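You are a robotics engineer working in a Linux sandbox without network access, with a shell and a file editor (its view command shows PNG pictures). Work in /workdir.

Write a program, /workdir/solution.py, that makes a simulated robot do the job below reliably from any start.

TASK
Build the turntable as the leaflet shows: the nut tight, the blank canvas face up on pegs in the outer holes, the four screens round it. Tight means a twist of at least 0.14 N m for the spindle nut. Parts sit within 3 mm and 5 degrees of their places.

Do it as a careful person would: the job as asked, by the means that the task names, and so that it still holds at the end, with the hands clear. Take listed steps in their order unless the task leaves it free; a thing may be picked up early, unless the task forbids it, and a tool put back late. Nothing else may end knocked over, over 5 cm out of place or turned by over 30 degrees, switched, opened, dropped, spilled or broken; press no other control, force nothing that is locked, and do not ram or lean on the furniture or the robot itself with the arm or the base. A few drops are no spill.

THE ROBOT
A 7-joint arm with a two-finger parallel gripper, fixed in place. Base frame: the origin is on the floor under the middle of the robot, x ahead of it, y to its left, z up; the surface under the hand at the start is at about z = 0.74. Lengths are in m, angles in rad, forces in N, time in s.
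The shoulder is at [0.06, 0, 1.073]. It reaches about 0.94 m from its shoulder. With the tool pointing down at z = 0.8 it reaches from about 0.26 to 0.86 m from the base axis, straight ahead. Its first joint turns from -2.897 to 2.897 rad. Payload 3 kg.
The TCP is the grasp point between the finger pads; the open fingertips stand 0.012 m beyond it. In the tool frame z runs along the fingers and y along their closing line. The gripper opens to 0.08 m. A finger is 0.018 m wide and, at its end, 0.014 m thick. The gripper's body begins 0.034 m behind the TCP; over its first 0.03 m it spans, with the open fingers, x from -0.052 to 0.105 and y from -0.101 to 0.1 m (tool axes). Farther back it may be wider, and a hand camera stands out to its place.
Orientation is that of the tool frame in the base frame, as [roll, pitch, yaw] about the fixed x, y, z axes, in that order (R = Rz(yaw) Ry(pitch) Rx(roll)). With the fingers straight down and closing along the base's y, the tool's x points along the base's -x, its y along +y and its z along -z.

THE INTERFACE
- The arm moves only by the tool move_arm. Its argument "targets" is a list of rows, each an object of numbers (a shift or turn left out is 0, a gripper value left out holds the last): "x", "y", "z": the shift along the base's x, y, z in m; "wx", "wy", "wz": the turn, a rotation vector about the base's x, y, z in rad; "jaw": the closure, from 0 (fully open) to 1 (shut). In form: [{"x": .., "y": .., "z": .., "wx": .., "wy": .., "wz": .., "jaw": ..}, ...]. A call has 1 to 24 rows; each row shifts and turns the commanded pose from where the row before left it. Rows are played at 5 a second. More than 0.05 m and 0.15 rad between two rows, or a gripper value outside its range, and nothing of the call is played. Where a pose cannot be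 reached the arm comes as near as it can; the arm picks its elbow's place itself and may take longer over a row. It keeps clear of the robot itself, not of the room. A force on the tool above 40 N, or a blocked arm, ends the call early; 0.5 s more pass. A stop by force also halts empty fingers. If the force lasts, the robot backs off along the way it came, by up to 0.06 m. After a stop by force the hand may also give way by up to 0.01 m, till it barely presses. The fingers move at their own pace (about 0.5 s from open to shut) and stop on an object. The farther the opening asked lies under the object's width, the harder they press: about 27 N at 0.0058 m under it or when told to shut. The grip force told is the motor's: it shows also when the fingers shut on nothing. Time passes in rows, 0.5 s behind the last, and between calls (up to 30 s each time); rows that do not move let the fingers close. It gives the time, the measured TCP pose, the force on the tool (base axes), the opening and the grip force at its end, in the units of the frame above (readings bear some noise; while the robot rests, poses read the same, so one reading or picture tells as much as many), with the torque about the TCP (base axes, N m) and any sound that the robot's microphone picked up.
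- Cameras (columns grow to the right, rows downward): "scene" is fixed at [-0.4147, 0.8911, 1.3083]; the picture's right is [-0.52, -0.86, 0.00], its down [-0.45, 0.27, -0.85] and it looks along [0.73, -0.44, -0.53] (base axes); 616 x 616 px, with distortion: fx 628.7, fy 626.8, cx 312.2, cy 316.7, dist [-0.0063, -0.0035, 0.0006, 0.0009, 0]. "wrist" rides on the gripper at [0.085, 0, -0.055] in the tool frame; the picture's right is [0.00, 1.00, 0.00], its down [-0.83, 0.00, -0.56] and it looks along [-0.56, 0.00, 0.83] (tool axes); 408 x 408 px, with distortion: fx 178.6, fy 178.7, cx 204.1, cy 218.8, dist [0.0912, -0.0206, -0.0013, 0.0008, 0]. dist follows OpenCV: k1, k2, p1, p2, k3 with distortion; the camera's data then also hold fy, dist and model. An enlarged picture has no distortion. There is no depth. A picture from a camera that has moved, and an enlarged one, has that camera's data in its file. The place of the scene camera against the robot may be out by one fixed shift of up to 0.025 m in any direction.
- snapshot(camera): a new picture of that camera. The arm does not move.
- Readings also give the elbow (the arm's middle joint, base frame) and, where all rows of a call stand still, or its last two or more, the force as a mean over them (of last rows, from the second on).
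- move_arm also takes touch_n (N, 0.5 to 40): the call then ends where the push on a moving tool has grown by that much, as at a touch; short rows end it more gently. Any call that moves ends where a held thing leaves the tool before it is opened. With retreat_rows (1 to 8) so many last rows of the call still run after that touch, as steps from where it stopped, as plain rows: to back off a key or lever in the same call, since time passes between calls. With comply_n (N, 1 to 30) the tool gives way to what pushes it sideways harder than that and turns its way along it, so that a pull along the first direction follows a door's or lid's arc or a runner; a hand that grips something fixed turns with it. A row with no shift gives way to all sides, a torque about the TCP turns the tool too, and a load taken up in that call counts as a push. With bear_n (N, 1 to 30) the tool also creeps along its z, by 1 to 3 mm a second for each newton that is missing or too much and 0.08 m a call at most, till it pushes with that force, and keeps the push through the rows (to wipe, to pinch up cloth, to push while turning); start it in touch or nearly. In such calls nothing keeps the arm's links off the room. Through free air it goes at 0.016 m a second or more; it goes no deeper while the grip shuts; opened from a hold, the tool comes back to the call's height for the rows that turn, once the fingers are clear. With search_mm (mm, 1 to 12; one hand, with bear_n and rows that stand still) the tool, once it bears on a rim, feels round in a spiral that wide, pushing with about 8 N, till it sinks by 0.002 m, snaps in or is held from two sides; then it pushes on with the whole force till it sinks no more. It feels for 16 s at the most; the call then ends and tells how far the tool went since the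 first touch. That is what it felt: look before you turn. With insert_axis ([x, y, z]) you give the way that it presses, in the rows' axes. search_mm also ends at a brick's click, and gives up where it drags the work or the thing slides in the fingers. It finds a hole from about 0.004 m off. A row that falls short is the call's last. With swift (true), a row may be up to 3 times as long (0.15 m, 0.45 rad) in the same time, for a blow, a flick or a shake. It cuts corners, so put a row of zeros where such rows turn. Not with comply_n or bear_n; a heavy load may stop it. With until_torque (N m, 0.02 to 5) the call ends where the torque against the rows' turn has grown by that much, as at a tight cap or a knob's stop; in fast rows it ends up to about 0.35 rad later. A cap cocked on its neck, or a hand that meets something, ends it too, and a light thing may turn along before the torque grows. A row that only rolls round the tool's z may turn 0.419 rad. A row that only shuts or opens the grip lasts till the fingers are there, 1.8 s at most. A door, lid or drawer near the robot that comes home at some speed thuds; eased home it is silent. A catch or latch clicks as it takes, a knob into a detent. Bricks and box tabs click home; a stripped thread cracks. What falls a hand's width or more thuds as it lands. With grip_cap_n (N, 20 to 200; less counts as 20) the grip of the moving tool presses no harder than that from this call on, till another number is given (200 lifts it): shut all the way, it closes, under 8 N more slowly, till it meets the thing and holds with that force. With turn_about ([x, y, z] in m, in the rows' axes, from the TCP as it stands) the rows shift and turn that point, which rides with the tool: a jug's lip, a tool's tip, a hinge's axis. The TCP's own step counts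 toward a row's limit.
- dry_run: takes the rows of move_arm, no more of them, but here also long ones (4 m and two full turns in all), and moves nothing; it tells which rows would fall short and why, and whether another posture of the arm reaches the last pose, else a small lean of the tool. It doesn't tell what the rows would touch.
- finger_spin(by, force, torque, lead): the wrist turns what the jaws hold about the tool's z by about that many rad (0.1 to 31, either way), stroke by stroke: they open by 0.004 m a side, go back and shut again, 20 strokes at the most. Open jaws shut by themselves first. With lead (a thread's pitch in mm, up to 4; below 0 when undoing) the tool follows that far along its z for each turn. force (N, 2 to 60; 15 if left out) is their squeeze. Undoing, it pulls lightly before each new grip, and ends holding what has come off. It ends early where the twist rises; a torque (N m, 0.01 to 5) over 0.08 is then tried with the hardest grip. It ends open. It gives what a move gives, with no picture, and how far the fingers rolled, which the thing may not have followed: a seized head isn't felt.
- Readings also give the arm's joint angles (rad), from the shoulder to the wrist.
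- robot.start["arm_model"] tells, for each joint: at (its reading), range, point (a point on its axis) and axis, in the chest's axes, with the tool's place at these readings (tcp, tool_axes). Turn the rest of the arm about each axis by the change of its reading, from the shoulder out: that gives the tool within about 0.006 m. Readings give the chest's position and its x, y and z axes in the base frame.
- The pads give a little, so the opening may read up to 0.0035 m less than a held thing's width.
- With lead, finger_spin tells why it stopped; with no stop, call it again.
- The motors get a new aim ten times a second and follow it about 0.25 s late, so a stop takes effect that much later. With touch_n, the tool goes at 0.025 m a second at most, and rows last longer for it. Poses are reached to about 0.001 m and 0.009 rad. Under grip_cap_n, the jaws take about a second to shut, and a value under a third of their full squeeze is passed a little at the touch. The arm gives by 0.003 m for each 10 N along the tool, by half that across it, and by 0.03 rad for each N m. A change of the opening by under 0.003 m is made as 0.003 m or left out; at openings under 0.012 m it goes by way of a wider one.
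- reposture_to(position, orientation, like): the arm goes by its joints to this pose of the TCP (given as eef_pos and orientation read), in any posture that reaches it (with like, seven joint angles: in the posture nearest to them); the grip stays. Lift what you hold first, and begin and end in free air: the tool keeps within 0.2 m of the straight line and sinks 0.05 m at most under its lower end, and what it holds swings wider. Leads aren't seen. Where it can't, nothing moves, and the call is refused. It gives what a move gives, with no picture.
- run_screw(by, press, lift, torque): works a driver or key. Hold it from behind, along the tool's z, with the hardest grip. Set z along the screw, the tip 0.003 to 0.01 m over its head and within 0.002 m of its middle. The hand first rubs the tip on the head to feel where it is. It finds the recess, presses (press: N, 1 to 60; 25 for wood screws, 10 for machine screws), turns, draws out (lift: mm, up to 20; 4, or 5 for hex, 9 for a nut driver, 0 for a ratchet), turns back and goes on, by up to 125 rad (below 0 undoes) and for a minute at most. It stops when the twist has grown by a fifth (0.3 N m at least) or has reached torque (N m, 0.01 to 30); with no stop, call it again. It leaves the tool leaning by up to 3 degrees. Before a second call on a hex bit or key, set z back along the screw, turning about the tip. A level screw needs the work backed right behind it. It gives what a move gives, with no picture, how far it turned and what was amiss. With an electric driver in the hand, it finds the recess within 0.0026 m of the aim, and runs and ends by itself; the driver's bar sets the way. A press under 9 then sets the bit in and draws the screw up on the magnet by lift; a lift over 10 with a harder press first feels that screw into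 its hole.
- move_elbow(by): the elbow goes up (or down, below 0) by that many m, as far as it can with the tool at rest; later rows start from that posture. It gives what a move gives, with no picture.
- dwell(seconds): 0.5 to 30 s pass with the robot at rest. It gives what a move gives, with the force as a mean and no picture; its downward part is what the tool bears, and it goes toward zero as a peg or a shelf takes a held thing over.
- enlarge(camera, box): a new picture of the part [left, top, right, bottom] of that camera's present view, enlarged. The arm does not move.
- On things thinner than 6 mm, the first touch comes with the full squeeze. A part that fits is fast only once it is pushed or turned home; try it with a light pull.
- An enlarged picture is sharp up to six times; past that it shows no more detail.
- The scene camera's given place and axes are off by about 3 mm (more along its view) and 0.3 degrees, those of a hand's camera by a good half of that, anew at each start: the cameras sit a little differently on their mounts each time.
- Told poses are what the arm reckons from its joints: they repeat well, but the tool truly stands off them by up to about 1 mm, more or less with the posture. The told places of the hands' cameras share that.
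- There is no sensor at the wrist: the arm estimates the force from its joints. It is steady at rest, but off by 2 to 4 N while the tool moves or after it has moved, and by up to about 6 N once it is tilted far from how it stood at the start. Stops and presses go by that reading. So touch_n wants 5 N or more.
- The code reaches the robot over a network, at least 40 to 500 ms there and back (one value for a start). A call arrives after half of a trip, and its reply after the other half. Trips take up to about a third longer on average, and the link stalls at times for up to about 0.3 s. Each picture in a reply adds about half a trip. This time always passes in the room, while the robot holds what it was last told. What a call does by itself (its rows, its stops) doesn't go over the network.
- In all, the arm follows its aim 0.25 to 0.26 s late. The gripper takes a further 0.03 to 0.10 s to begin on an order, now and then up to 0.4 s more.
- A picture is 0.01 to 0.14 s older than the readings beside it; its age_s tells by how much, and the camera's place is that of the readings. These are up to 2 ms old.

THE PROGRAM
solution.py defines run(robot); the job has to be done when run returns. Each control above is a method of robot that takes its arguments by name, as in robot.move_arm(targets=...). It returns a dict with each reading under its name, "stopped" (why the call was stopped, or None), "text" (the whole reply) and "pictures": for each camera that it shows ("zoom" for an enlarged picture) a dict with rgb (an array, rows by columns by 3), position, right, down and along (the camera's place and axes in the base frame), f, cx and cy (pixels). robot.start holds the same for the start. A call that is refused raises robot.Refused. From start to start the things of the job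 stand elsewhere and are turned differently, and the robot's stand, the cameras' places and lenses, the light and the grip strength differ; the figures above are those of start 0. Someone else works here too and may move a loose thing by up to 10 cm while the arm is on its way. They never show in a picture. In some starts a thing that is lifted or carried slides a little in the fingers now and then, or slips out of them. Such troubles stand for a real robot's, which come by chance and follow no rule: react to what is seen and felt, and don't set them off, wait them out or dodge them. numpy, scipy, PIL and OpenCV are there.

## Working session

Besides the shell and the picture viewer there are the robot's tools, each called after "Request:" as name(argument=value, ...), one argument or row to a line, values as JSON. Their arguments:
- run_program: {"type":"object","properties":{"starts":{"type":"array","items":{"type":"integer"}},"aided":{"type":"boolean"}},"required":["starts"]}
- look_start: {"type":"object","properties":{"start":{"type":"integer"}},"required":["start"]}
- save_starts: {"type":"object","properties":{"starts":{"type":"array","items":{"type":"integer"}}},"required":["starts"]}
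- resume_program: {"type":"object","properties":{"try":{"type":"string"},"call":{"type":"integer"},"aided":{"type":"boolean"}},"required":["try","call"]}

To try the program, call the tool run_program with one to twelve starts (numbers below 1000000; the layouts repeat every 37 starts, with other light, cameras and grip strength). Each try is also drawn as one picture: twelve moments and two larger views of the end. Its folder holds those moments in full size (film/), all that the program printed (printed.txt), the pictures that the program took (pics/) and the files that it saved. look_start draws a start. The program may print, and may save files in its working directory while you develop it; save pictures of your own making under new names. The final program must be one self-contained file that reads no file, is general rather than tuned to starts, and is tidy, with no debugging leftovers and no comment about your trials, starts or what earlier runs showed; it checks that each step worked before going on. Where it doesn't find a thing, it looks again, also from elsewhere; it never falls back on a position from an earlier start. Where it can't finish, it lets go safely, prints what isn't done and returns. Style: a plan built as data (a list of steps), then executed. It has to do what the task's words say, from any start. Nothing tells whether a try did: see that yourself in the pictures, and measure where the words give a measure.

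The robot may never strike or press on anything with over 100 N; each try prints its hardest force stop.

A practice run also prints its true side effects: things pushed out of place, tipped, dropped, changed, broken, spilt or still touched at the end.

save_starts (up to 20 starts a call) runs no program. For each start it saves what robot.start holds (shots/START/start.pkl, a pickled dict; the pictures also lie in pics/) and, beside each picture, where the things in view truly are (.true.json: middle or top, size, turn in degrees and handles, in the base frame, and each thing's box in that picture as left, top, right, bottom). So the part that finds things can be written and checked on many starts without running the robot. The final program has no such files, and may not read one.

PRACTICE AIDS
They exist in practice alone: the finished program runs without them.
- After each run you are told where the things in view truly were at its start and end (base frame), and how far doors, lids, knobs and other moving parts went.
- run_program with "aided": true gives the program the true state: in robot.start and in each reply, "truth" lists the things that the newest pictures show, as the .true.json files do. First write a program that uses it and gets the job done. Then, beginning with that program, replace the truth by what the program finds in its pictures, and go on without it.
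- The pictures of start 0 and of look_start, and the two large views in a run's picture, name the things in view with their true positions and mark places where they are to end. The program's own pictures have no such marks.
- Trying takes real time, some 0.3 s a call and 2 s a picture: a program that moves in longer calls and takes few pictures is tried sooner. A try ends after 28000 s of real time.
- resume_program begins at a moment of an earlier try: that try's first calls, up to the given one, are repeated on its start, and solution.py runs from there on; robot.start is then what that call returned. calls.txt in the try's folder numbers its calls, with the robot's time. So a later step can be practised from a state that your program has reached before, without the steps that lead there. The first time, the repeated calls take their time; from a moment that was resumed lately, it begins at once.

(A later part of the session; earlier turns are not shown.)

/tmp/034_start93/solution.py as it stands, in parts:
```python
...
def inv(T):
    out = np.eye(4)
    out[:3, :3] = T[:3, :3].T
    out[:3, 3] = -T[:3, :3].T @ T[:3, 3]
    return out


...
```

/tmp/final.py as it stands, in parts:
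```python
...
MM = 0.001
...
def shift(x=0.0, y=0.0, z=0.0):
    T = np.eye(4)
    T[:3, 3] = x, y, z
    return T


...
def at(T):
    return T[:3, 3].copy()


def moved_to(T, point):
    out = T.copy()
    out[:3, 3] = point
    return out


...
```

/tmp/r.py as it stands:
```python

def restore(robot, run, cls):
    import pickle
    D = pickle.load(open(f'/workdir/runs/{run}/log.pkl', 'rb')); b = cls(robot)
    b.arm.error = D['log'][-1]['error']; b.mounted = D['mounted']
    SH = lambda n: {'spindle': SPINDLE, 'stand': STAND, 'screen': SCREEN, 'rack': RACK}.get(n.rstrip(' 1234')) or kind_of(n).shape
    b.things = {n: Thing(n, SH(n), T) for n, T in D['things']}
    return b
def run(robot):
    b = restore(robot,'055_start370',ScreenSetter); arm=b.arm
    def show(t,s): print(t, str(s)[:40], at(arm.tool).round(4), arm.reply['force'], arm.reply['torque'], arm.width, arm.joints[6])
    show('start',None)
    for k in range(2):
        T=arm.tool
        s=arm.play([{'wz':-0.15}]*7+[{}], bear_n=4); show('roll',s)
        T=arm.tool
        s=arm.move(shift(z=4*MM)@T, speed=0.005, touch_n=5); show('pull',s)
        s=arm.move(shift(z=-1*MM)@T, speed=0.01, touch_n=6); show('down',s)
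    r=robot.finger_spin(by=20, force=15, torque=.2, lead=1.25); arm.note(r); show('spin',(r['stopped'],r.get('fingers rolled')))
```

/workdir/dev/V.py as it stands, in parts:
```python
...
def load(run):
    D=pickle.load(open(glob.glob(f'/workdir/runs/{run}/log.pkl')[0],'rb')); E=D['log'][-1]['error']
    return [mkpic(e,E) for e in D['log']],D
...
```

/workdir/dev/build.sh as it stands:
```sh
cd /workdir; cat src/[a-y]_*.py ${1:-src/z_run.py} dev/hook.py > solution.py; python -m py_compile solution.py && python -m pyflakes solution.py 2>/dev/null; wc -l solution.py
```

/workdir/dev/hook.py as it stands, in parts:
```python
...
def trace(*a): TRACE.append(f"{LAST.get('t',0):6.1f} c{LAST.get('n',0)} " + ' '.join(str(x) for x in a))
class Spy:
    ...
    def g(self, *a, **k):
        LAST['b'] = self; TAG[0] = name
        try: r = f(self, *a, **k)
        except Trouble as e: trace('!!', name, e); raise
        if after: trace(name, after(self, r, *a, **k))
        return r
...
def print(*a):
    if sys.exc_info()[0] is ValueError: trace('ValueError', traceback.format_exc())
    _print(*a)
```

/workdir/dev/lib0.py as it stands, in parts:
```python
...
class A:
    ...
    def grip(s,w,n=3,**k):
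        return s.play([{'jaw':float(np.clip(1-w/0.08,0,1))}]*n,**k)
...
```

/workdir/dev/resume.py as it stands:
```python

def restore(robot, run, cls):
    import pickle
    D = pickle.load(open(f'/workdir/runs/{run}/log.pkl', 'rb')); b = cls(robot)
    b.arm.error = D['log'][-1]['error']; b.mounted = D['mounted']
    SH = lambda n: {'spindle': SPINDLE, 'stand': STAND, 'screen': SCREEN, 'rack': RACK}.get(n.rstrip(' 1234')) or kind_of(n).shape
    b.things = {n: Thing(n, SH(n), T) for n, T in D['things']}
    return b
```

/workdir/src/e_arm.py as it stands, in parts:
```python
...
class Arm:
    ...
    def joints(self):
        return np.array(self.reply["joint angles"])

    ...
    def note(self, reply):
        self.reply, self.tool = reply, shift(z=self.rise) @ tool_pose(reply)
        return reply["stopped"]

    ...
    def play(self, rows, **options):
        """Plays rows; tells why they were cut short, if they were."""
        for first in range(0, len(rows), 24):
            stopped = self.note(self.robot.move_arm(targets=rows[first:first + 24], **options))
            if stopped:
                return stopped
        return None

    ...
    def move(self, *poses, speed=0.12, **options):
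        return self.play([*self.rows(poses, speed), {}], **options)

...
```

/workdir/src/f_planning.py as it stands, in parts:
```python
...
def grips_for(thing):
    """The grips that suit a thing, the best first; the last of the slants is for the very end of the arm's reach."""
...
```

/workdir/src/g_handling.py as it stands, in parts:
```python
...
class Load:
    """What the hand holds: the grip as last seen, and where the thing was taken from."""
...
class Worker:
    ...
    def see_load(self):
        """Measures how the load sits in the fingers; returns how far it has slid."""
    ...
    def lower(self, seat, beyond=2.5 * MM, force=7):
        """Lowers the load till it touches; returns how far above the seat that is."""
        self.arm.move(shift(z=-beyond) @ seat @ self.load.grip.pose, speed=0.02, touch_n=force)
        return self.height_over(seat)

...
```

```bash
cd /workdir && cat dev/nuts.py; cat dev/lefts.py; sed -n 228,246p runs/055_start370/calls.txt | cut -c1-260; grep -n "nut" runs/055_start370/trace.txt | cut -c1-220 | head -50
```

```text
import glob,re,sys,numpy as np
V=lambda s:np.array([float(x) for x in s.split()])
for f in sorted(glob.glob('runs/0*/trace.txt')):
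    if int(f[5:8])<int(sys.argv[1]): continue
    L=open(f).read().split('\n'); idx=[i for i,l in enumerate(L) if 'finger_spin' in l]
    if not idx: continue
    sp=V(re.search(r'at \[(.*?)\]',[l for l in L[:idx[0]] if 'aim spindle' in l][-1])[1])
    t0=[l for l in L[idx[0]-4:idx[0]] if 'tcp' in l]; left=[l for l in L[:idx[0]] if 'lower left' in l][-1].split()[-1]
    T=lambda l:V(re.search(r'tcp \[(.*?)\]',l)[1])
    ts=[T(l) for l in t0[-1:]+[L[i] for i in idx[:3]]]
    rolls=[float(m[1]) for i in idx for m in [re.search(r"rolled': ([\d.]+)",L[i])] if m]
    print(f[5:17],left,' '.join(str(np.round((t-sp)[:2]*1e3,1)) for t in ts),np.round(np.diff([t[2] for t in ts])*1e3,1),np.round(rolls,1),round(sum(rolls),1))
import glob,re,sys,collections,numpy as np
R=collections.defaultdict(list)
for f in sorted(glob.glob('runs/0*/trace.txt')):
    if int(f[5:8])<int(sys.argv[1]): continue
    name=None; aimed=False; first=False
    for l in open(f):
        m=re.search(r'c\d+ take ([a-z ]+?)( \d)? lean',l)
        if m: name=m[1]; first=True; aimed=False
        if 'take_canvas w' in l: name='canvas'; first=True
        if re.search(r'c\d+ aim ',l): aimed=True
        if 'lower left' in l and first and aimed: R[name].append(float(l.split()[-1])); first=False
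for n,v in R.items():
    v=np.sort(v); print(n,len(v),np.percentile(v,[0,10,50,75,90]).round(1),v[-14:])
228 279.8 s move_arm
229 279.9 s enlarge
230 280.6 s enlarge
231 281.9 s move_arm
232 283.0 s move_arm
233 284.0 s move_arm
234 285.0 s move_arm
235 286.0 s move_arm
236 287.1 s move_arm
237 308.4 s finger_spin
238 310.5 s finger_spin
239 312.6 s finger_spin
240 314.8 s finger_spin
241 316.9 s finger_spin
242 319.0 s finger_spin
243 320.2 s move_arm
244 322.3 s move_arm
245 324.2 s reposture_to
246 325.0 s move_arm
1:  21.6 c41 look_over_table canvas[0.178 0.595] leaflet[0.472 0.668] holder[0.648 0.28 ] rack[0.06  0.712] yellow arm[0.524 0.147] orange arm[0.58  0.132] hub[0.508 0.265] slide ring[0.479 0.195] nut[0.608 0.044] collar
48: 144.1 c118 check_neighbours nut p50 sh 0.59 d [ 1.4 -0.2  0. ] [0. 0. 0.] at [0.6092 0.0438 0.74  ] 
49: 144.1 c118 check_neighbours nut p50 sh 0.59 d [ 1.4 -0.2  0. ] [0. 0. 0.] at [0.6092 0.0438 0.74  ] 
72: 178.0 c146 check_neighbours nut p59 sh 0.48 d [ 0.5 -0.3  0. ] [ 0.  0. -0.] at [0.6097 0.0435 0.74  ] 
73: 178.0 c146 check_neighbours nut p59 sh 0.48 d [ 0.5 -0.3  0. ] [ 0.  0. -0.] at [0.6097 0.0435 0.74  ] 
94: 221.5 c178 check_neighbours nut p68 sh 0.50 d [-0.3 -0.2  0. ] [0. 0. 0.] at [0.6093 0.0433 0.74  ] 
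95: 221.5 c178 check_neighbours nut p68 sh 0.50 d [-0.3 -0.2  0. ] [0. 0. 0.] at [0.6093 0.0433 0.74  ] 
117: 259.9 c211 sight nut p78 sh 0.43 d [ 0.5 -0.6  0. ] [-0.  0. -0.] at [0.6092 0.044  0.74  ] 
118: 259.9 c211 sight nut p78 sh 0.43 d [ 0.5 -0.6  0. ] [-0.  0. -0.] at [0.6092 0.044  0.74  ] 
119: 261.8 c213 sight nut p79 sh 0.50 d [ 0.2 -0.2  0.2] [-0. -0. -0.] at [0.6091 0.0443 0.7402] 
120: 261.8 c213 sight nut p79 sh 0.50 d [ 0.2 -0.2  0.2] [-0. -0. -0.] at [0.6091 0.0443 0.7402] 
121: 261.8 c213 sight nut p79 sh 0.48 d [-0.3  0.1  0.4] [-0. -0. -0.] at [0.6094 0.0441 0.7404] 
122: 271.7 c222 see_load nut p80 sh 0.57 d [ 0.6 -0.1 -1.2] [ 0.   0.1 -0. ] at [0.61   0.0439 0.771 ] 
123: 271.7 c222 take nut lean 0 cost 0.4 w 0.029 F 22.4
124: 277.5 c226 see_load nut p81 sh 0.59 d [ 0. -0.  0.] [ 0.3 -0.   0. ] at [0.3985 0.4042 0.8519] 
127: 279.8 c229 see_load nut p83 sh 0.55 d [0. 0. 0.] [ 0.2 -0.   0. ] at [0.3684 0.457  0.8218] 
138: 338.6 c276 look_over_table leaflet[0.472 0.668] holder[0.648 0.28 ] rack[0.06  0.712] stand[0.178 0.595] canvas[0.178 0.595] peg 1[0.389 0.159] peg 2[ 0.615 -0.035] peg 3[0.399 0.215] peg 4(L)[0.734 0.267] nut(A)[0.
143: 376.2 c291 sight nut p114 sh 0.35 d [-0.6  0.3 -0.5] [ 0.6 -2.1  0. ] at [0.3487 0.4349 0.7944] 
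144: 376.2 c291 sight nut p114 sh 0.37 d [-1.3  0.3  0.5] [ 0.5 -0.9 -0. ] at [0.3491 0.4354 0.7954] 
145: 377.9 c293 sight nut p115 sh 0.35 d [-1.1 -0.   1.2] [0.  1.9 0. ] at [0.3499 0.4362 0.7966] 
146: 377.9 c293 sight nut p115 sh 0.36 d [-0.8 -0.4  0.7] [-1.3  1.6  0. ] at [0.3494 0.4362 0.7961] 
147: 377.9 c293 sight nut p115 sh 0.36 d [ 0.6 -0.  -1. ] [-0.2 -0.6 -0. ] at [0.349  0.4358 0.7951] 
148: 388.8 c303 see_load nut p116 sh 0.42 d [ 1.   0.1 -0.5] [-0.   2.4 -0. ] at [0.3498 0.4367 0.8256] 
149: 388.8 c303 take nut lean -22 cost 2.1 w 0.0293 F 22.2
150: 395.5 c308 see_load nut p117 sh 0.48 d [-0.5 -0.1  1.2] [ 0.1 -0.5  0. ] at [0.5215 0.1429 0.7981] 
151: 397.4 c310 see_load nut p118 sh 0.49 d [-0.  0. -0.] [0. 0. 0.] at [0.5204 0.1416 0.7702] 
158: 411.6 c322 sight nut p120 sh 0.47 d [ 0.6 -0.2  0. ] [-0. -0. -0.] at [0.521  0.1426 0.74  ] 
159: 411.6 c322 sight nut p120 sh 0.47 d [ 0.6 -0.2  0. ] [-0. -0. -0.] at [0.521  0.1426 0.74  ] 
160: 413.6 c324 sight nut p121 sh 0.49 d [0.2 0.1 0.1] [-0. -0. -0.] at [0.5209 0.1428 0.7401] 
161: 413.6 c324 sight nut p121 sh 0.49 d [0.2 0.1 0.1] [-0. -0. -0.] at [0.5209 0.1428 0.7401] 
162: 413.6 c324 sight nut p121 sh 0.49 d [-0.2 -0.   0.2] [-0. -0. -0.] at [0.521  0.1426 0.7402] 
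163: 425.5 c335 see_load nut p122 sh 0.66 d [ 1. -0. -1.] [ 0.1  0.  -0. ] at [0.5213 0.1424 0.7712] 
164: 425.5 c335 take nut lean 0 cost 0.3 w 0.0287 F 21.9
165: 433.2 c340 see_load nut p123 sh 0.66 d [-0.  0. -0.] [-0.1 -0.   0. ] at [0.3392 0.5082 0.852 ] 
168: 435.6 c343 see_load nut p125 sh 0.62 d [ 0. -0. -0.] [ 0.1 -0.   0. ] at [0.3698 0.4566 0.8219] 
175: 593.0 c355 sits nut p127 sh 0.58 d [ 0.1 -0.   1.1] [ 0.1  0.1 -0. ] at [0.3688 0.4565 0.8051] 
```

```bash
cd /workdir && sed -n 122,137p runs/055_start370/trace.txt | cut -c1-330; echo; sed -n 164,176p runs/055_start370/trace.txt | cut -c1-330; python dev/nuts.py 40 | tail -75; python dev/lefts.py 30
```

```text
 271.7 c222 see_load nut p80 sh 0.57 d [ 0.6 -0.1 -1.2] [ 0.   0.1 -0. ] at [0.61   0.0439 0.771 ] 
 271.7 c222 take nut lean 0 cost 0.4 w 0.029 F 22.4
 277.5 c226 see_load nut p81 sh 0.59 d [ 0. -0.  0.] [ 0.3 -0.   0. ] at [0.3985 0.4042 0.8519] 
 277.5 c227 aim spindle p82 sh 0.72 d [-0.6  0.8  0.2] [-0. -0. -0.] at [0.3685 0.4569 0.7402] 
 277.5 c227 aim spindle p82 sh 0.74 d [-0.6  0.8  0.1] [0. 0. 0.] at [0.3684 0.4569 0.7401] 
 279.8 c229 see_load nut p83 sh 0.55 d [0. 0. 0.] [ 0.2 -0.   0. ] at [0.3684 0.457  0.8218] 
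 279.8 c230 aim spindle p84 sh 0.71 d [-0.   0.   0.1] [ 0. -0.  0.] at [0.3683 0.4569 0.7401] 
 287.1 c236     move_arm {'stopped': 'stopped in row 2: the force on the tool changed by as much a'} tcp [0.3678 0.4571 0.8257] F [-1.1, 0.8, 0.0] w 0.0293
 287.1 c236 lower left 1.8
 308.4 c237     finger_spin {'stopped': 'the grip shut on nothing', 'fingers rolled': 5.061, 'strokes': 2} tcp [0.3663 0.4573 0.824 ] F [-0.5, 0.7, 1.0] w 0.0
 310.5 c238     finger_spin {'stopped': 'the jaws are shut, and hold nothing'} tcp [0.3663 0.4573 0.824 ] F [-0.5, 0.8, 0.9] w 0.0
 312.6 c239     finger_spin {'stopped': 'the jaws are shut, and hold nothing'} tcp [0.3663 0.4573 0.824 ] F [-0.8, 0.9, 1.2] w 0.0
 314.8 c240     finger_spin {'stopped': 'the jaws are shut, and hold nothing'} tcp [0.3663 0.4573 0.824 ] F [-0.5, 0.9, 1.1] w 0.0
 316.9 c241     finger_spin {'stopped': 'the jaws are shut, and hold nothing'} tcp [0.3663 0.4573 0.824 ] F [-0.5, 0.8, 1.0] w 0.0
 319.0 c242     finger_spin {'stopped': 'the jaws are shut, and hold nothing'} tcp [0.3663 0.4573 0.824 ] F [-0.6, 0.7, 1.1] w 0.0
 338.6 c276 follow p94 by 1.5 off base 2.0 err 0.0

 425.5 c335 take nut lean 0 cost 0.3 w 0.0287 F 21.9
 433.2 c340 see_load nut p123 sh 0.66 d [-0.  0. -0.] [-0.1 -0.   0. ] at [0.3392 0.5082 0.852 ] 
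 433.2 c341 aim spindle p124 sh 0.68 d [ 0.4 -0.3  0.2] [-0.  0. -0.] at [0.369  0.4565 0.7402] 
 433.2 c341 aim spindle p124 sh 0.68 d [ 0.4 -0.4  0.1] [-0. -0. -0.] at [0.369  0.4565 0.7401] 
 435.6 c343 see_load nut p125 sh 0.62 d [ 0. -0. -0.] [ 0.1 -0.   0. ] at [0.3698 0.4566 0.8219] 
 435.6 c344 aim spindle p126 sh 0.62 d [-0.2  0.2  0.4] [-0.  0. -0.] at [0.3687 0.4565 0.7404] 
 443.0 c350     move_arm {'stopped': 'stopped in row 2: the force on the tool changed by as much a'} tcp [0.3689 0.457  0.826 ] F [-1.1, -0.1, 0.6] w 0.0287
 443.0 c350 lower left 1.7
 503.1 c351     finger_spin {'fingers rolled': 17.628, 'strokes': 7} tcp [0.3691 0.4559 0.8234] F [-0.4, -0.7, -0.7] w 0.0446
 571.4 c352     finger_spin {'fingers rolled': 18.85, 'strokes': 7} tcp [0.3687 0.4567 0.8198] F [-0.6, -1.1, -0.1] w 0.0446
 591.8 c353     finger_spin {'stopped': 'the twist at the wrist rose to the torque asked for', 'fingers rolled': 0.733, 'strokes': 2} tcp [0.369  0.4565 0.8194] F [-0.6, -1.1, 0.9] w 0.0446
 593.0 c355 sits nut p127 sh 0.58 d [ 0.1 -0.   1.1] [ 0.1  0.1 -0. ] at [0.3688 0.4565 0.8051] 
 595.9 c361 measure_base base p131 sh 0.79 d [-0.1  0.2  0.5] [-0.  0. -0.] at [0.3685 0.4566 0.7405] 
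043_start10/ 1.4 [0.2 1.3] [-0.1  0.1] [ 0.  -0.1] [-0.1  0.2] [-4.9 -3.6 -1.3] [18.5 15.7  3.2] 37.4
043_start102 1.0 [-0.5 -0.4] [-0.1 -0.1] [-0.1  0.5] [ 0.  -0.3] [-2.8 -3.1 -0.2] [18.2 15.7  3.6] 37.5
043_start106 1.0 [0.2 0.2] [-1.1 -0.2] [-1.8 -1.2] [-1.8 -0.8] [-4.2 -3.7 -0.1] [20.  16.2  1.1] 37.4
043_start216 1.2 [ 0.  -0.5] [-0.2 -0.3] [0.9 0.6] [0.5 0.2] [-3.2 -2.6 -0.6] [19.2 15.7  2.4] 37.3
043_start222 1.0 [0.1 0.2] [0.  1.2] [0.1 0.3] [0.1 0.6] [-2.8 -2.9 -0.1] [18.2 15.7  3.6] 37.5
043_start238 1.7 [0.4 0.7] [-0.2  0.2] [ 0. -1.] [-0.3 -0.1] [-3.  -2.1 -0.8] [18.  15.7  3.6] 37.3
043_start242 0.7 [ 0.2 -0.1] [0.  0.2] [-0.1  0. ] [-0.1 -0.2] [-3.1 -3.9 -0.9] [18.3 15.7  3.2] 37.2
049_start333 0.9 [ 0.  -0.2] [0.2 0.4] [0.  0.3] [ 0.  -0.1] [-2.9 -2.2 -1.1] [18.2 15.7  3.6] 37.5
049_start334 1.3 [0.2 0.4] [-0.1 -0.3] [0.3 0. ] [0.2 0.1] [-4.1 -1.8 -0.5] [17.8 15.7  4.1] 37.6
049_start335 1.4 [ 0.  -0.1] [ 0.9 -1.3] [-0.4 -0.4] [ 0.4 -0.8] [-3.2 -3.3 -0.5] [18.7 15.7  2.4] 36.7
049_start336 1.3 [0.7 0.1] [0.  0.3] [0.4 0.3] [0.5 0. ] [-2.7 -1.9  0.4] [18.  15.7  3.6] 37.3
049_start337 0.3 [-0.2 -0.1] [-0.3 -0.1] [0.1 0. ] [ 0.  -0.1] [-2.8 -1.5  0.1] [19.5 15.7  2.4] 37.6
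049_start338 1.7 [0.8 0.1] [0.5 0.8] [1. 1.] [0.9 0.4] [-2.5 -2.6 -0.9] [17.6 15.7  4.1] 37.4
049_start339 1.7 [-0.3 -0.5] [ 0.  -0.6] [ 0.  -0.4] [ 0.  -0.7] [-2.6 -2.7 -0.5] [17.8 15.7  3.6] 37.2
049_start341 1.2 [0. 0.] [-1.  -0.1] [-0.6 -0.1] [-0.6 -0.1] [-2.9 -2.1 -0.4] [17.6 15.9  3.9] 37.4
049_start342 1.2 [-0.2  0.3] [0.1 0.3] [-0.3  0.1] [0.2 0.3] [-3.7 -2.  -0.1] [19.7 15.5  1.9] 37.2
053_start343 1.5 [-0.1  0.6] [0.1 0. ] [-0.1  0.4] [-0.1  0.7] [-3.4 -2.6 -0.7] [18.3 15.7  3.2] 37.2
053_start344 0.9 [0.5 0. ] [ 0.1 -0.1] [ 0.1 -0.2] [ 0.1 -0.3] [-3.3 -3.7 -0.9] [17.8 15.7  3.6] 37.2
053_start345 1.7 [0.2 0. ] [ 0.1 -0.1] [ 0.3 -0.1] [0.4 0.3] [-3.4 -2.  -0.8] [18.3 15.7  3.2] 37.3
053_start346 1.6 [0. 0.] [0.1 0.5] [-0.2  0.7] [0.2 0.2] [-3.3 -2.7 -1. ] [17.1 15.7  4.6] 37.4
053_start347 1.9 [-0.1  0. ] [-0.6 -0.3] [-0.2  0.3] [-0.4  0. ] [-2.  -2.1 -0.1] [18.5 15.7  3.2] 37.4
053_start348 1.6 [0.2 0.6] [0.  0.6] [0. 0.] [0.1 0.9] [-4.2 -2.8  0.1] [18.3 15.7  3.2] 37.2
053_start349 1.3 [-0.2 -0.1] [0. 0.] [0.1 0.2] [-0.5 -0.1] [-2.4 -2.7 -0.9] [18.5 15.7  3.2] 37.4
053_start350 0.9 [-0.3  0.1] [-0.9  1. ] [-0.2  0.6] [-0.1  0.3] [-3.  -1.8 -0.5] [18.2 15.7  3.6] 37.5
053_start351 0.8 [-0.7  0.3] [-0.5  0.6] [-0.3  0.3] [0.  0.3] [-2.6 -1.9  0. ] [19.7 15.7  1.9] 37.4
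053_start352 1.7 [0.2 0.5] [0.1 1. ] [0.  0.7] [0.2 0.8] [-3.4 -3.1 -0.7] [18.2 15.7  3.2] 37.1
054_start353 2.0 [0.9 0.7] [ 0.2 -0.4] [-0.2 -0.1] [-0.1  0. ] [-2.9 -3.5 -0.9] [17.8 15.7  4.1] 37.6
054_start354 2.0 [0.  0.5] [-0.2 -0.6] [ 0.  -0.4] [-0.3  0.1] [-2.8 -2.5 -1. ] [17.8 15.5  4.1] 37.4
054_start355 1.4 [-0.4 -0.1] [-0.7  0.2] [-0.8  0.3] [ 0.2 -0.5] [-4.1 -2.5 -0.9] [18.8 15.7  2.4] 36.9
054_start356 1.2 [ 0.3 -0.3] [1.1 0.3] [ 0.5 -0.4] [ 0.5 -0.2] [-3.5 -2.  -0.3] [18.  15.7  3.6] 37.3
054_start357 3.2 [1.5 0.5] [0.3 0.4] [-0.4  0.2] [0.2 0.2] [-2.7 -2.5 -1.2] [18.5 15.7  3.2] 37.4
054_start358 0.6 [-0.2  0.3] [-0.2  0.3] [-0.3  0.2] [-0.2  0.5] [-2.6 -2.7 -0.8] [17.5 15.7  4.1] 37.2
054_start359 1.2 [0.3 0.3] [-0.1  0. ] [-0.3  0.5] [-0.3  0.3] [-3.3 -1.7 -0.7] [19.5 15.7  2.3] 37.5
054_start360 1.7 [1.  0.5] [ 0.7 -1.1] [ 0.5 -0.2] [ 0.3 -0.3] [-3.6 -2.3 -0.4] [17.8 15.7  4.1] 37.6
054_start361 0.8 [-0.1  0.1] [ 0.6 -0.3] [-0.2 -0.1] [0.  0.4] [-3.6 -2.8 -0.7] [18.  15.7  3.5] 37.2
054_start362 1.5 [0.3 0. ] [0.5 0.1] [0.6 0.4] [0.3 0.5] [-2.5 -3.  -0.7] [18.2 15.7  3.6] 37.5
055_start363 1.4 [-0.2 -0.2] [-0.3  0.1] [-0.7 -0.3] [-0.3 -0.5] [-2.7 -2.6  0.4] [20.  16.4  0.7] 37.1
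055_start364 2.1 [-0.2 -0.5] [-0.1  0.1] [-0.1 -0.2] [-4.5 -2.7] [19.2 18. ] 37.2
055_start365 0.7 [-0.4 -0.5] [-0.1 -0.5] [-0.1 -1.2] [-0.3 -0.3] [-3.  -2.1 -0.8] [18.3 15.5  3.2] 37.1
055_start366 1.3 [-0.1  0.3] [ 0.  -0.7] [ 0.4 -0.6] [ 0.7 -0.4] [-3.  -3.7 -0.3] [18.8 15.7  2.4] 36.9
055_start367 1.2 [-0.8  0.1] [ 0.2 -0.4] [ 0.7 -0.3] [-0.2 -0.6] [-3.1 -1.9 -0.1] [19.5 15.7  1.9] 37.2
055_start368 0.9 [-0.6 -0.4] [-0.4 -0.4] [-0.5 -0.4] [-0.5 -0.7] [-3.4 -1.9 -0.2] [17.6 15.5  4.1] 37.2
055_start369 1.7 [-0.2 -0.4] [0.5 0.3] [0.5 0.7] [0.4 0.3] [-2.9 -3.1 -0.4] [18.  15.7  3.6] 37.3
055_start370 1.8 [-0.5  0.2] [-2.   0.4] [-2.   0.4] [-2.   0.4] [-1.7  0.   0. ] [ 5.1 17.6 18.8  0.7] 42.3
055_start371 1.4 [0.3 0.6] [0.3 0.3] [0.1 0.5] [-0.2  0.4] [-2.3 -2.1 -0.5] [18.3 15.7  3.5] 37.5
055_start372 1.5 [-0.1  0.2] [0.4 1. ] [-0.2  0.3] [ 0.1 -0.2] [-3.5 -2.6 -0.5] [18.2 15.7  3.6] 37.5
slide ring 93 [-1.1 -0.6  0.1  0.3  0.6] [0.5 0.5 0.5 0.5 0.6 0.6 0.6 0.6 0.6 0.6 0.7 0.8 0.8 0.8]
hub 93 [-0.3  0.1  0.4  0.6  0.8] [ 0.7  0.7  0.7  0.8  0.8  0.8  0.8  0.9  0.9  1.   1.   1.2  1.6 31. ]
yellow arm 92 [-0.7 -0.2  0.2  0.5 22.7] [ 2.5  4.2 22.3 22.5 22.7 22.9 22.9 23.1 23.2 23.2 23.3 23.4 23.4 23.5]
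orange arm 92 [-0.5 -0.2  0.4  6.9 13.3] [ 7.2  7.2  7.5 13.3 13.3 13.6 13.7 14.9 15.8 15.8 15.9 16.7 16.9 17.4]
collar 91 [-0.7 -0.4  0.   0.2  0.5] [0.3 0.4 0.4 0.5 0.5 0.5 0.5 0.5 0.6 0.6 0.8 0.9 0.9 3.1]
nut 92 [0.3 0.8 1.3 1.7 2. ] [1.9 1.9 1.9 1.9 2.  2.  2.1 2.3 2.3 2.4 2.6 2.7 2.7 3. ]
peg 363 [-2.2 -1.5 -1.  -0.8 -0.5] [-0.4 -0.3 -0.3 -0.3 -0.3 -0.3 -0.3 -0.2 -0.2 -0.2 -0.2 -0.1 -0.1  1.1]
canvas 87 [-0.9 -0.5  0.   0.2  0.7] [0.5 0.5 0.6 0.6 0.7 0.7 0.7 0.7 0.7 0.9 0.9 1.1 1.2 1.2]
screen 336 [-2.4 -0.3  0.1  0.3  1.1] [ 2.4  2.4  2.5  2.6  2.6  2.7  2.8  3.   3.   3.1  3.1 45.2 48.5 49. ]Traceback (most recent call last):
  File "/workdir/dev/nuts.py", line 7, in <module>
    sp=V(re.search(r'at \[(.*?)\]',[l for l in L[:idx[0]] if 'aim spindle' in l][-1])[1])
                                   ~~~~~~~~~~~~~~~~~~~~~~~~~~~~~~~~~~~~~~~~~~~~~^^^^
IndexError: list index out of range
```

```bash
cd /workdir && cat dev/resume.py - > /tmp/r.py <<'EOF'
def run(robot):
    b = restore(robot,'055_start370',ScreenSetter); arm=b.arm
    def show(t,s): print(t, str(s)[:200], at(arm.tool).round(4), arm.reply['force'], arm.reply['torque'], arm.width, arm.joints[6])
    show('start',None)
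    s=arm.play([{}] * 3, bear_n=10, search_mm=2, insert_axis=[0, 0, -1]); show('search',s); print(arm.reply['text'][:600])
    r=robot.finger_spin(by=6, force=15, torque=.2, lead=1.25); arm.note(r); show('spin',(r['stopped'],r.get('fingers rolled')))
EOF
sh dev/build.sh /tmp/r.py
```

```text
2208 solution.py
```

Request:
resume_program(
  try="055_start370",
  call=236,
)

```text
start 370: the program ran to its end; ended at 315 s after 3 calls; force stops 0; side effects: none; picture: runs/057_start370/film.png
truly, at the start (base frame, m): turntable base middle [0.369, 0.457, 0.776], turned -46.0 degrees; slide ring middle [0.48, 0.196, 0.746], turned -50.0 degrees; hub middle [0.51, 0.266, 0.756], turned -142.0 degrees; yellow arm middle [0.525, 0.147, 0.747], turned 45.0 degrees; orange arm middle [0.581, 0.132, 0.747], turned 45.0 degrees; brass collar middle [0.653, 0.103, 0.744], turned -114.0 degrees; canvas peg middle [0.399, 0.215, 0.763], turned -146.0 degrees; canvas peg middle [0.39, 0.159, 0.763], turned 123.0 degrees; canvas peg middle [0.735, 0.268, 0.752], turned 136.0 degrees; canvas peg middle [0.614, -0.034, 0.763], turned -145.0 degrees; blank canvas middle [0.179, 0.596, 0.798], turned -45.0 degrees; splash screen middle [0.028, 0.747, 0.799], turned 45.0 degrees; splash screen middle [0.05, 0.725, 0.799], turned 45.0 degrees; splash screen middle [0.074, 0.701, 0.799], turned 45.0 degrees; splash screen middle [0.095, 0.68, 0.799], turned 45.0 degrees; spindle nut middle [0.609, 0.044, 0.748], turned 77.0 degrees
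truly, at the end (base frame, m): turntable base middle [0.369, 0.457, 0.776], turned -46.0 degrees; slide ring middle [0.369, 0.457, 0.76], turned -62.0 degrees; hub middle [0.37, 0.457, 0.782], turned -135.0 degrees; yellow arm middle [0.37, 0.457, 0.787], turned 45.0 degrees; orange arm middle [0.37, 0.457, 0.787], turned 135.0 degrees; brass collar middle [0.369, 0.457, 0.798], turned -70.0 degrees; canvas peg middle [0.399, 0.215, 0.763], turned -146.0 degrees; canvas peg middle [0.39, 0.159, 0.763], turned 123.0 degrees; canvas peg middle [0.614, -0.034, 0.763], turned -145.0 degrees; blank canvas middle [0.179, 0.596, 0.798], turned -45.0 degrees; splash screen middle [0.028, 0.747, 0.799], turned 45.0 degrees; splash screen middle [0.05, 0.725, 0.799], turned 45.0 degrees; splash screen middle [0.074, 0.701, 0.799], turned 45.0 degrees; splash screen middle [0.095, 0.68, 0.799], turned 45.0 degrees; spindle nut middle [0.369, 0.457, 0.818], turned 119.0 degrees; leaflet middle [0.55, 0.722, 0.873], turned -54.0 degrees
start None [0.3676 0.4569 0.8257] [-1.1, 0.8, 0.0] [0.14, -0.08, 0.26] 0.0293 -2.515
search stopped in row 3: it sank and bears again, or is held from two sides; the commanded pose is now the measured one [0.365  0.4548 0.8231] [-0.6, 0.8, 1.3] [0.19, -0.11, 0.06] 0.0287 -2.487
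time_s: 296.6
eef_pos: [0.365, 0.4548, 0.8231]
orientation: [3.133, -0.005, 0.496]
force: [-0.6, 0.8, 1.3]
mean force: [-0.79, -0.25, 8.04]
torque: [0.19, -0.11, 0.06]
width: 0.0287
finger_force: 21.8
joint angles: [0.712, 0.435, 0.253, 2.22, -0.237, 0.51, -2.487]
elbow: [0.202, 0.1501, 1.3261]
joints allow a turn about the tool's z of: [5.411, -1.745]
the tool went since the first touch: [-0.0031, -0.0026, -0.0024]
chest position: [0.0, 0.0001, 1.0731]
chest axes: [[1.0, 0.0, 0.0], [0.0, 1.0, 0.0], [0.0, 0.0, 1.0]]
stopped in row 3: it sank and bears again, or is held from two sides; the comm
spin (None, 6.004) [0.3689 0.4569 0.8224] [0.0, 0.7, 0.4] [0.0, 0.1, -0.01] 0.0447 0.206
```

Request:
resume_program(
  try="055_start370",
  call=350,
)

```text
start 370: the program ran to its end; ended at 460 s after 3 calls; force stops 0; side effects: none; picture: runs/058_start370/film.png
truly, at the start (base frame, m): turntable base middle [0.369, 0.457, 0.776], turned -46.0 degrees; slide ring middle [0.48, 0.196, 0.746], turned -50.0 degrees; hub middle [0.51, 0.266, 0.756], turned -142.0 degrees; yellow arm middle [0.525, 0.147, 0.747], turned 45.0 degrees; orange arm middle [0.581, 0.132, 0.747], turned 45.0 degrees; brass collar middle [0.653, 0.103, 0.744], turned -114.0 degrees; canvas peg middle [0.399, 0.215, 0.763], turned -146.0 degrees; canvas peg middle [0.39, 0.159, 0.763], turned 123.0 degrees; canvas peg middle [0.735, 0.268, 0.752], turned 136.0 degrees; canvas peg middle [0.614, -0.034, 0.763], turned -145.0 degrees; blank canvas middle [0.179, 0.596, 0.798], turned -45.0 degrees; splash screen middle [0.028, 0.747, 0.799], turned 45.0 degrees; splash screen middle [0.05, 0.725, 0.799], turned 45.0 degrees; splash screen middle [0.074, 0.701,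 0.799], turned 45.0 degrees; splash screen middle [0.095, 0.68, 0.799], turned 45.0 degrees; spindle nut middle [0.609, 0.044, 0.748], turned 77.0 degrees
truly, at the end (base frame, m): turntable base middle [0.369, 0.457, 0.776], turned -46.0 degrees; slide ring middle [0.369, 0.457, 0.76], turned -61.0 degrees; hub middle [0.369, 0.457, 0.782], turned -43.0 degrees; yellow arm middle [0.369, 0.457, 0.787], turned 136.0 degrees; orange arm middle [0.369, 0.457, 0.787], turned -134.0 degrees; brass collar middle [0.369, 0.457, 0.798], turned 22.0 degrees; canvas peg middle [0.399, 0.215, 0.763], turned -146.0 degrees; canvas peg middle [0.39, 0.159, 0.763], turned 123.0 degrees; canvas peg middle [0.614, -0.034, 0.763], turned -145.0 degrees; blank canvas middle [0.179, 0.596, 0.798], turned -45.0 degrees; splash screen middle [0.028, 0.747, 0.799], turned 45.0 degrees; splash screen middle [0.05, 0.725, 0.799], turned 45.0 degrees; splash screen middle [0.074, 0.701, 0.799], turned 45.0 degrees; splash screen middle [0.095, 0.68, 0.799], turned 45.0 degrees; spindle nut middle [0.53, 0.145, 0.748], turned 162.0 degrees; leaflet middle [0.55, 0.722, 0.873], turned -54.0 degrees
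start None [0.3691 0.4571 0.8241] [-2.2, -2.0, 5.1] [0.01, -0.05, 0.07] 0.0 0.524
search None [0.3629 0.4596 0.8241] [-0.3, 3.5, 4.3] [0.24, -0.17, 0.24] 0.0 0.538
time_s: 457.6
eef_pos: [0.3629, 0.4596, 0.8241]
orientation: [-3.138, 0.004, -2.623]
force: [-0.3, 3.5, 4.3]
mean force: [0.0, -1.24, 8.37]
torque: [0.24, -0.17, 0.24]
width: 0.0
finger_force: 11.8
joint angles: [0.885, 0.424, 0.098, 2.217, -0.093, 0.503, 0.538]
elbow: [0.184, 0.1641, 1.3271]
joints allow a turn about the tool's z of: [2.269, -4.887]
the tool went since the first touch: [-0.0063, 0.0024, 0.0]
chest position: [0.0, 0.0001, 1.0731]
chest axes: [[1.0, 0.0, 0.0], [0.0, 1.0, 0.0], [0.0, 0.0, 1.0]]
spin ('the jaws are shut, and hold nothing', 0.0) [0.3627 0.459  0.8241] [-0.8, -0.8, 0.3] [0.18, -0.04, 0.1] 0.0 0.559
```

```bash
cd /workdir && for s in 371 369 364; do grep -n -B2 "finger_spin" runs/055_start$s/trace.txt | head -3 | cut -c1-200; done
```

```text
118- 291.5 c247     move_arm {'stopped': 'stopped in row 3: the force on the tool changed by as much a'} tcp [0.2794 0.4852 0.8258] F [1.5, 0.0, -0.3] w 0.0287
119- 291.5 c247 lower left 1.4
120: 354.7 c248     finger_spin {'fingers rolled': 18.326, 'strokes': 7} tcp [0.2794 0.4849 0.8235] F [1.3, 0.7, -0.8] w 0.0446
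128- 329.2 c240     move_arm {'stopped': 'stopped in row 3: the force on the tool changed by as much a'} tcp [0.3356 0.396  0.8268] F [0.2, -1.2, 0.0] w 0.029
129- 329.2 c240 lower left 1.7
130: 394.4 c241     finger_spin {'fingers rolled': 17.977, 'strokes': 7} tcp [0.3363 0.3967 0.8239] F [-0.1, -0.9, 1.2] w 0.0451
115- 312.9 c238     move_arm {'stopped': 'stopped in row 2: the force on the tool changed by as much a'} tcp [ 0.6345 -0.0259  0.8276] F [2.1, -0.9, 0.5] w 0.0286
116- 312.9 c238 lower left 2.1
117: 372.7 c239     finger_spin {'fingers rolled': 19.199, 'strokes': 7} tcp [ 0.6346 -0.0253  0.8231] F [2.5, -0.5, -0.8] w 0.0446
```

Request:
resume_program(
  try="055_start371",
  call=247,
)

```text
start 371: the program ran to its end; ended at 336 s after 3 calls; force stops 0; side effects: none; picture: runs/059_start371/film.png
truly, at the start (base frame, m): turntable base middle [0.28, 0.485, 0.776], turned -45.0 degrees; slide ring middle [0.403, 0.31, 0.746], turned 32.0 degrees; hub middle [0.552, 0.473, 0.756], turned -133.0 degrees; yellow arm middle [0.702, 0.401, 0.747], turned 155.0 degrees; orange arm middle [0.428, 0.227, 0.747], turned 32.0 degrees; brass collar middle [0.686, 0.23, 0.744], turned -163.0 degrees; canvas peg middle [0.415, 0.631, 0.763], turned 156.0 degrees; canvas peg middle [0.598, 0.412, 0.752], turned 104.0 degrees; canvas peg middle [0.598, 0.333, 0.772], turned -45.0 degrees; canvas peg middle [0.492, 0.162, 0.763], turned -62.0 degrees; blank canvas middle [0.108, 0.667, 0.798], turned -45.0 degrees; splash screen middle [-0.043, 0.818, 0.799], turned 45.0 degrees; splash screen middle [-0.02, 0.795, 0.799], turned 45.0 degrees; splash screen middle [0.004, 0.771, 0.799], turned 45.0 degrees; splash screen middle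 [0.025, 0.75, 0.799], turned 45.0 degrees; spindle nut middle [0.533, 0.189, 0.748], turned -122.0 degrees
truly, at the end (base frame, m): turntable base middle [0.28, 0.485, 0.776], turned -45.0 degrees; slide ring middle [0.28, 0.485, 0.76], turned 48.0 degrees; hub middle [0.28, 0.485, 0.782], turned 133.0 degrees; yellow arm middle [0.28, 0.485, 0.787], turned 43.0 degrees; orange arm middle [0.28, 0.484, 0.787], turned -47.0 degrees; brass collar middle [0.28, 0.484, 0.798], turned -160.0 degrees; canvas peg middle [0.415, 0.631, 0.763], turned 156.0 degrees; canvas peg middle [0.598, 0.412, 0.752], turned 104.0 degrees; canvas peg middle [0.598, 0.333, 0.772], turned -45.0 degrees; canvas peg middle [0.492, 0.162, 0.763], turned -62.0 degrees; blank canvas middle [0.108, 0.667, 0.798], turned -45.0 degrees; splash screen middle [-0.043, 0.818, 0.799], turned 45.0 degrees; splash screen middle [-0.02, 0.795, 0.799], turned 45.0 degrees; splash screen middle [0.004, 0.771, 0.799], turned 45.0 degrees; splash screen middle [0.025, 0.75, 0.799], turned 45.0 degrees; spindle nut middle [0.28, 0.485, 0.818], turned -44.0 degrees
start None [0.2796 0.4849 0.8259] [1.5, 0.0, -0.3] [0.05, 0.3, 0.11] 0.0287 -0.131
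search None [0.2795 0.4849 0.8257] [11.4, 4.6, 7.6] [-0.04, 0.43, -0.09] 0.0287 -0.099
time_s: 308.6
eef_pos: [0.2795, 0.4849, 0.8257]
orientation: [-3.136, 0.012, -1.852]
force: [11.4, 4.6, 7.6]
mean force: [3.45, 0.5, 7.62]
torque: [-0.04, 0.43, -0.09]
width: 0.0287
finger_force: 30.7
joint angles: [1.077, 0.38, 0.065, 2.29, -0.061, 0.459, -0.099]
elbow: [0.147, 0.173, 1.3361]
joints allow a turn about the tool's z of: [2.967, -4.189]
the tool went since the first touch: [-0.0001, 0.0, -0.0001]
chest position: [0.0001, 0.0001, 1.073]
chest axes: [[1.0, 0.0, -0.0002], [0.0, 1.0, 0.0], [0.0002, 0.0, 1.0]]
spin (None, 6.004) [0.2792 0.4849 0.8246] [0.3, 0.8, -1.2] [-0.09, 0.14, -0.04] 0.0446 -0.429
```

```bash
cd /workdir && python - <<'EOF'
import glob,re
for f in sorted(glob.glob('runs/0*/trace.txt')):
    if not 20<=int(f[5:8])<=55: continue
    L=open(f).read().split('\n'); idx=[i for i,l in enumerate(L) if 'finger_spin' in l]
    if not idx: continue
    k=[i for i in range(idx[0]) if 'lower left' in L[i]]
    if not k: continue
    k=k[-1]
    if float(L[k].split()[-1])>=2.0:
        print(f[5:18]); 
        for l in L[k-1:idx[0]+1]: print('   ',l[:190])
EOF
```

```text
029_start51/t
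     490.2 c444 lower left 2.5
     491.4 c445 lower left 2.5
     498.9 c452 see_load nut p168 sh 0.60 d [ 1.8  0.1 -0.2] [ 0. -0. -0.] at [0.2596 0.5701 0.8523] | true-est [ 0.4 -0.  -1.4] tilt 0
     498.9 c453 aim spindle p169 sh 0.61 d [ 0.2 -0.7  0.1] [-0. -0. -0.] at [0.2926 0.5177 0.7401] 
     501.3 c455 see_load nut p170 sh 0.61 d [-0. -0.  0.] [-0. -0.  0.] at [0.2931 0.5176 0.8217] | true-est [-0.1 -0.6 -1.8] tilt 0
     501.3 c456 aim spindle p171 sh 0.42 d [-0.1  0.1  0.2] [-0.  0. -0.] at [0.2925 0.5177 0.7402] 
     507.5 c461     move_arm {'stopped': 'stopped in row 2: the force on the tool passed its limit at '} tcp [0.2926 0.5185 0.8312] F [-1.6, -0.4, -1.1] w 0.0285
     509.0 c462     move_arm {'stopped': 'stopped in row 5: the held thing left the tool; the commande'} tcp [0.2934 0.5187 0.872 ] F [1.5, -0.1, -1.8] w 0.0
     527.5 c496 follow p181 by -0.5 off base 0.2 err -0.1
     527.5 c496 look_over_table leaflet[0.425 0.631] holder[0.581 0.35 ] rack[-0.008  0.786] stand[0.11  0.667] canvas[0.11  0.667] peg 1[0.495 0.484] peg 2[0.594 0.456] peg 3[0.692 0.471] peg 4
     542.4 c500 sight nut p196 sh 0.39 d [-2.2  0.8  0.1] [-0. -0.  0.] at [0.2922 0.5156 0.8111] | true-est [-2.2 -0.6  0.8] tilt 0
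     544.8 c502 sight nut p197 sh 0.41 d [0.2 0.2 0.3] [-0. -0.  0.] at [0.2923 0.5159 0.8113] | true-est [-2.3 -0.9  0.6] tilt 0
     544.8 c502 sight nut p197 sh 0.42 d [-0.4 -0.1  0.5] [-0. -0.  0.] at [0.292  0.5156 0.8115] | true-est [-2.  -0.6  0.4] tilt 0
     618.8 c513     finger_spin {'fingers rolled': 17.453, 'strokes': 7} tcp [0.2907 0.5148 0.8209] F [0.0, 1.6, -1.1] w 0.0446
054_start353/
     461.4 c291     move_arm {'stopped': 'stopped in row 3: the force on the tool changed by as much a'} tcp [0.2743 0.4055 0.8262] F [-0.6, 0.4, -0.7] w 0.0284
     461.4 c291 lower left 2.0
     525.5 c292     finger_spin {'fingers rolled': 17.802, 'strokes': 7} tcp [0.2736 0.4044 0.8233] F [0.1, -0.5, -1.9] w 0.0447
054_start354/
     372.1 c289     move_arm {'stopped': 'stopped in row 3: the force on the tool changed by as much a'} tcp [0.3828 0.5322 0.8271] F [0.4, 1.6, 0.7] w 0.0284
     372.1 c289 lower left 2.0
     434.1 c290     finger_spin {'fingers rolled': 17.802, 'strokes': 7} tcp [0.3826 0.5311 0.8243] F [0.5, 1.1, 0.8] w 0.0446
054_start357/
     318.8 c257     move_arm {'stopped': 'stopped in row 2: the force on the tool changed by as much a'} tcp [0.5125 0.0059 0.8298] F [-0.9, -1.4, -0.4] w 0.0286
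     318.8 c257 lower left 3.2
     324.8 c258     move_arm {'stopped': 'stopped in row 3: it sank and bears again, or is held from t', 'the tool went since the first touch': [-0.0005, -0.0001, 0.0003]} tcp [0.5123 0.0058 0.8
     387.5 c259     finger_spin {'fingers rolled': 18.5, 'strokes': 7} tcp [0.5111 0.0057 0.8255] F [-0.2, -0.6, 0.0] w 0.0447
055_start364/
     312.9 c238     move_arm {'stopped': 'stopped in row 2: the force on the tool changed by as much a'} tcp [ 0.6345 -0.0259  0.8276] F [2.1, -0.9, 0.5] w 0.0286
     312.9 c238 lower left 2.1
     372.7 c239     finger_spin {'fingers rolled': 19.199, 'strokes': 7} tcp [ 0.6346 -0.0253  0.8231] F [2.5, -0.5, -0.8] w 0.0446
```

```bash
cd /workdir && sed -i 's/bear_n=10, search_mm=2/bear_n=8, search_mm=1/' /tmp/r.py && sed -i "s/; print(arm.reply\['text'\]\[:600\])/; print(arm.reply.get('the tool went since the first touch'))/" /tmp/r.py && sh dev/build.sh /tmp/r.py; cat runs/056_start370/printed.txt
```

```text
2208 solution.py
start None [0.3676 0.4569 0.8257] [-1.1, 0.8, 0.0] [0.14, -0.08, 0.26] 0.0293 -2.515
roll None [0.3679 0.4571 0.8257] [-1.8, -1.2, 6.1] [0.17, -0.09, 0.05] 0.0293 -1.569
pull stopped in row 2: the force on the tool  [0.3679 0.4572 0.8256] [-0.4, 0.5, 0.2] [0.21, -0.08, 0.07] 0.0293 -1.573
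down None [0.3675 0.4565 0.8256] [-0.8, 0.2, 2.7] [0.31, -0.08, 0.11] 0.0293 -1.573
roll None [0.3681 0.4566 0.8256] [-1.3, 0.1, 4.8] [0.27, -0.21, 0.15] 0.0293 -0.628
pull None [0.3682 0.4563 0.8281] [-2.2, -1.0, 1.1] [0.31, -0.25, 0.28] 0.0293 -0.627
down None [0.3673 0.4573 0.8255] [-1.8, -0.6, 2.2] [0.1, -0.19, 0.15] 0.0293 -0.625
spin ('the grip shut on nothing', 2.967) [0.3692 0.4561 0.8228] [0.4, 0.5, 0.4] [0.02, 0.08, 0.14] 0.0073 -0.717
```

Request:
resume_program(
  try="055_start370",
  call=236,
)

```text
start 370: the program ran to its end; ended at 326 s after 3 calls; force stops 0; side effects: spin base is still touched; picture: runs/060_start370/film.png
truly, at the start (base frame, m): turntable base middle [0.369, 0.457, 0.776], turned -46.0 degrees; slide ring middle [0.48, 0.196, 0.746], turned -50.0 degrees; hub middle [0.51, 0.266, 0.756], turned -142.0 degrees; yellow arm middle [0.525, 0.147, 0.747], turned 45.0 degrees; orange arm middle [0.581, 0.132, 0.747], turned 45.0 degrees; brass collar middle [0.653, 0.103, 0.744], turned -114.0 degrees; canvas peg middle [0.399, 0.215, 0.763], turned -146.0 degrees; canvas peg middle [0.39, 0.159, 0.763], turned 123.0 degrees; canvas peg middle [0.735, 0.268, 0.752], turned 136.0 degrees; canvas peg middle [0.614, -0.034, 0.763], turned -145.0 degrees; blank canvas middle [0.179, 0.596, 0.798], turned -45.0 degrees; splash screen middle [0.028, 0.747, 0.799], turned 45.0 degrees; splash screen middle [0.05, 0.725, 0.799], turned 45.0 degrees; splash screen middle [0.074, 0.701, 0.799], turned 45.0 degrees; splash screen middle [0.095, 0.68, 0.799], turned 45.0 degrees; spindle nut middle [0.609, 0.044, 0.748], turned 77.0 degrees
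truly, at the end (base frame, m): turntable base middle [0.369, 0.457, 0.776], turned -46.0 degrees; slide ring middle [0.369, 0.457, 0.76], turned -62.0 degrees; hub middle [0.369, 0.457, 0.782], turned -136.0 degrees; yellow arm middle [0.369, 0.457, 0.787], turned 45.0 degrees; orange arm middle [0.369, 0.457, 0.787], turned 135.0 degrees; brass collar middle [0.369, 0.457, 0.798], turned -70.0 degrees; canvas peg middle [0.399, 0.215, 0.763], turned -146.0 degrees; canvas peg middle [0.39, 0.159, 0.763], turned 123.0 degrees; canvas peg middle [0.614, -0.034, 0.763], turned -145.0 degrees; blank canvas middle [0.179, 0.596, 0.798], turned -45.0 degrees; splash screen middle [0.028, 0.747, 0.799], turned 45.0 degrees; splash screen middle [0.05, 0.725, 0.799], turned 45.0 degrees; splash screen middle [0.074, 0.701, 0.799], turned 45.0 degrees; splash screen middle [0.095, 0.68, 0.799], turned 45.0 degrees; spindle nut middle [0.349, 0.477, 0.801], turned 174.0 degrees; leaflet middle [0.55, 0.722, 0.873], turned -54.0 degrees
start None [0.3676 0.4569 0.8257] [-1.1, 0.8, 0.0] [0.14, -0.08, 0.26] 0.0293 -2.515
search None [0.3682 0.4575 0.8235] [-0.4, -3.9, 8.2] [0.33, -0.13, 0.06] 0.0286 -2.491
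[0.0001, 0.0001, -0.0019]
spin ('the grip shut on nothing', 5.061) [0.3683 0.4587 0.8216] [-2.1, 0.3, 0.6] [-0.1, -0.26, 0.11] 0.0073 -0.684
```

```bash
cd /workdir && cat dev/resume.py - > /tmp/r.py <<'EOF'
def run(robot):
    b = restore(robot,'055_start370',ScreenSetter); arm=b.arm
    def show(t,s): print(t, str(s)[:200], at(arm.tool).round(4), arm.reply['force'], arm.reply['torque'], arm.width, arm.joints[6])
    show('start',None)
    nut=b.things['nut']; grip=[g for g in grips_for(nut) if g.pose[2,2]<-0.9999][0]
    held=moved_to(arm.tool@inv(grip.pose),(0.3683,0.4569,0.8128))
    b.load=Load(nut,replace(grip,pose=inv(held)@arm.tool),nut.pose)
    seat=shift(z=-1.8*MM)@held
    slid=b.see_load(); print('slid',slid, at(arm.tool@inv(b.load.grip.pose)))
    if slid>2*MM:
        s=arm.move(shift(z=3 * MM) @ seat @ b.load.grip.pose, speed=0.01, touch_n=8); show('over',s)
        print(b.lower(seat))
    r=robot.finger_spin(by=6, force=15, torque=.2, lead=1.25); arm.note(r); show('spin',(r['stopped'],r.get('fingers rolled')))
EOF
sh dev/build.sh /tmp/r.py
```

```text
2215 solution.py
```

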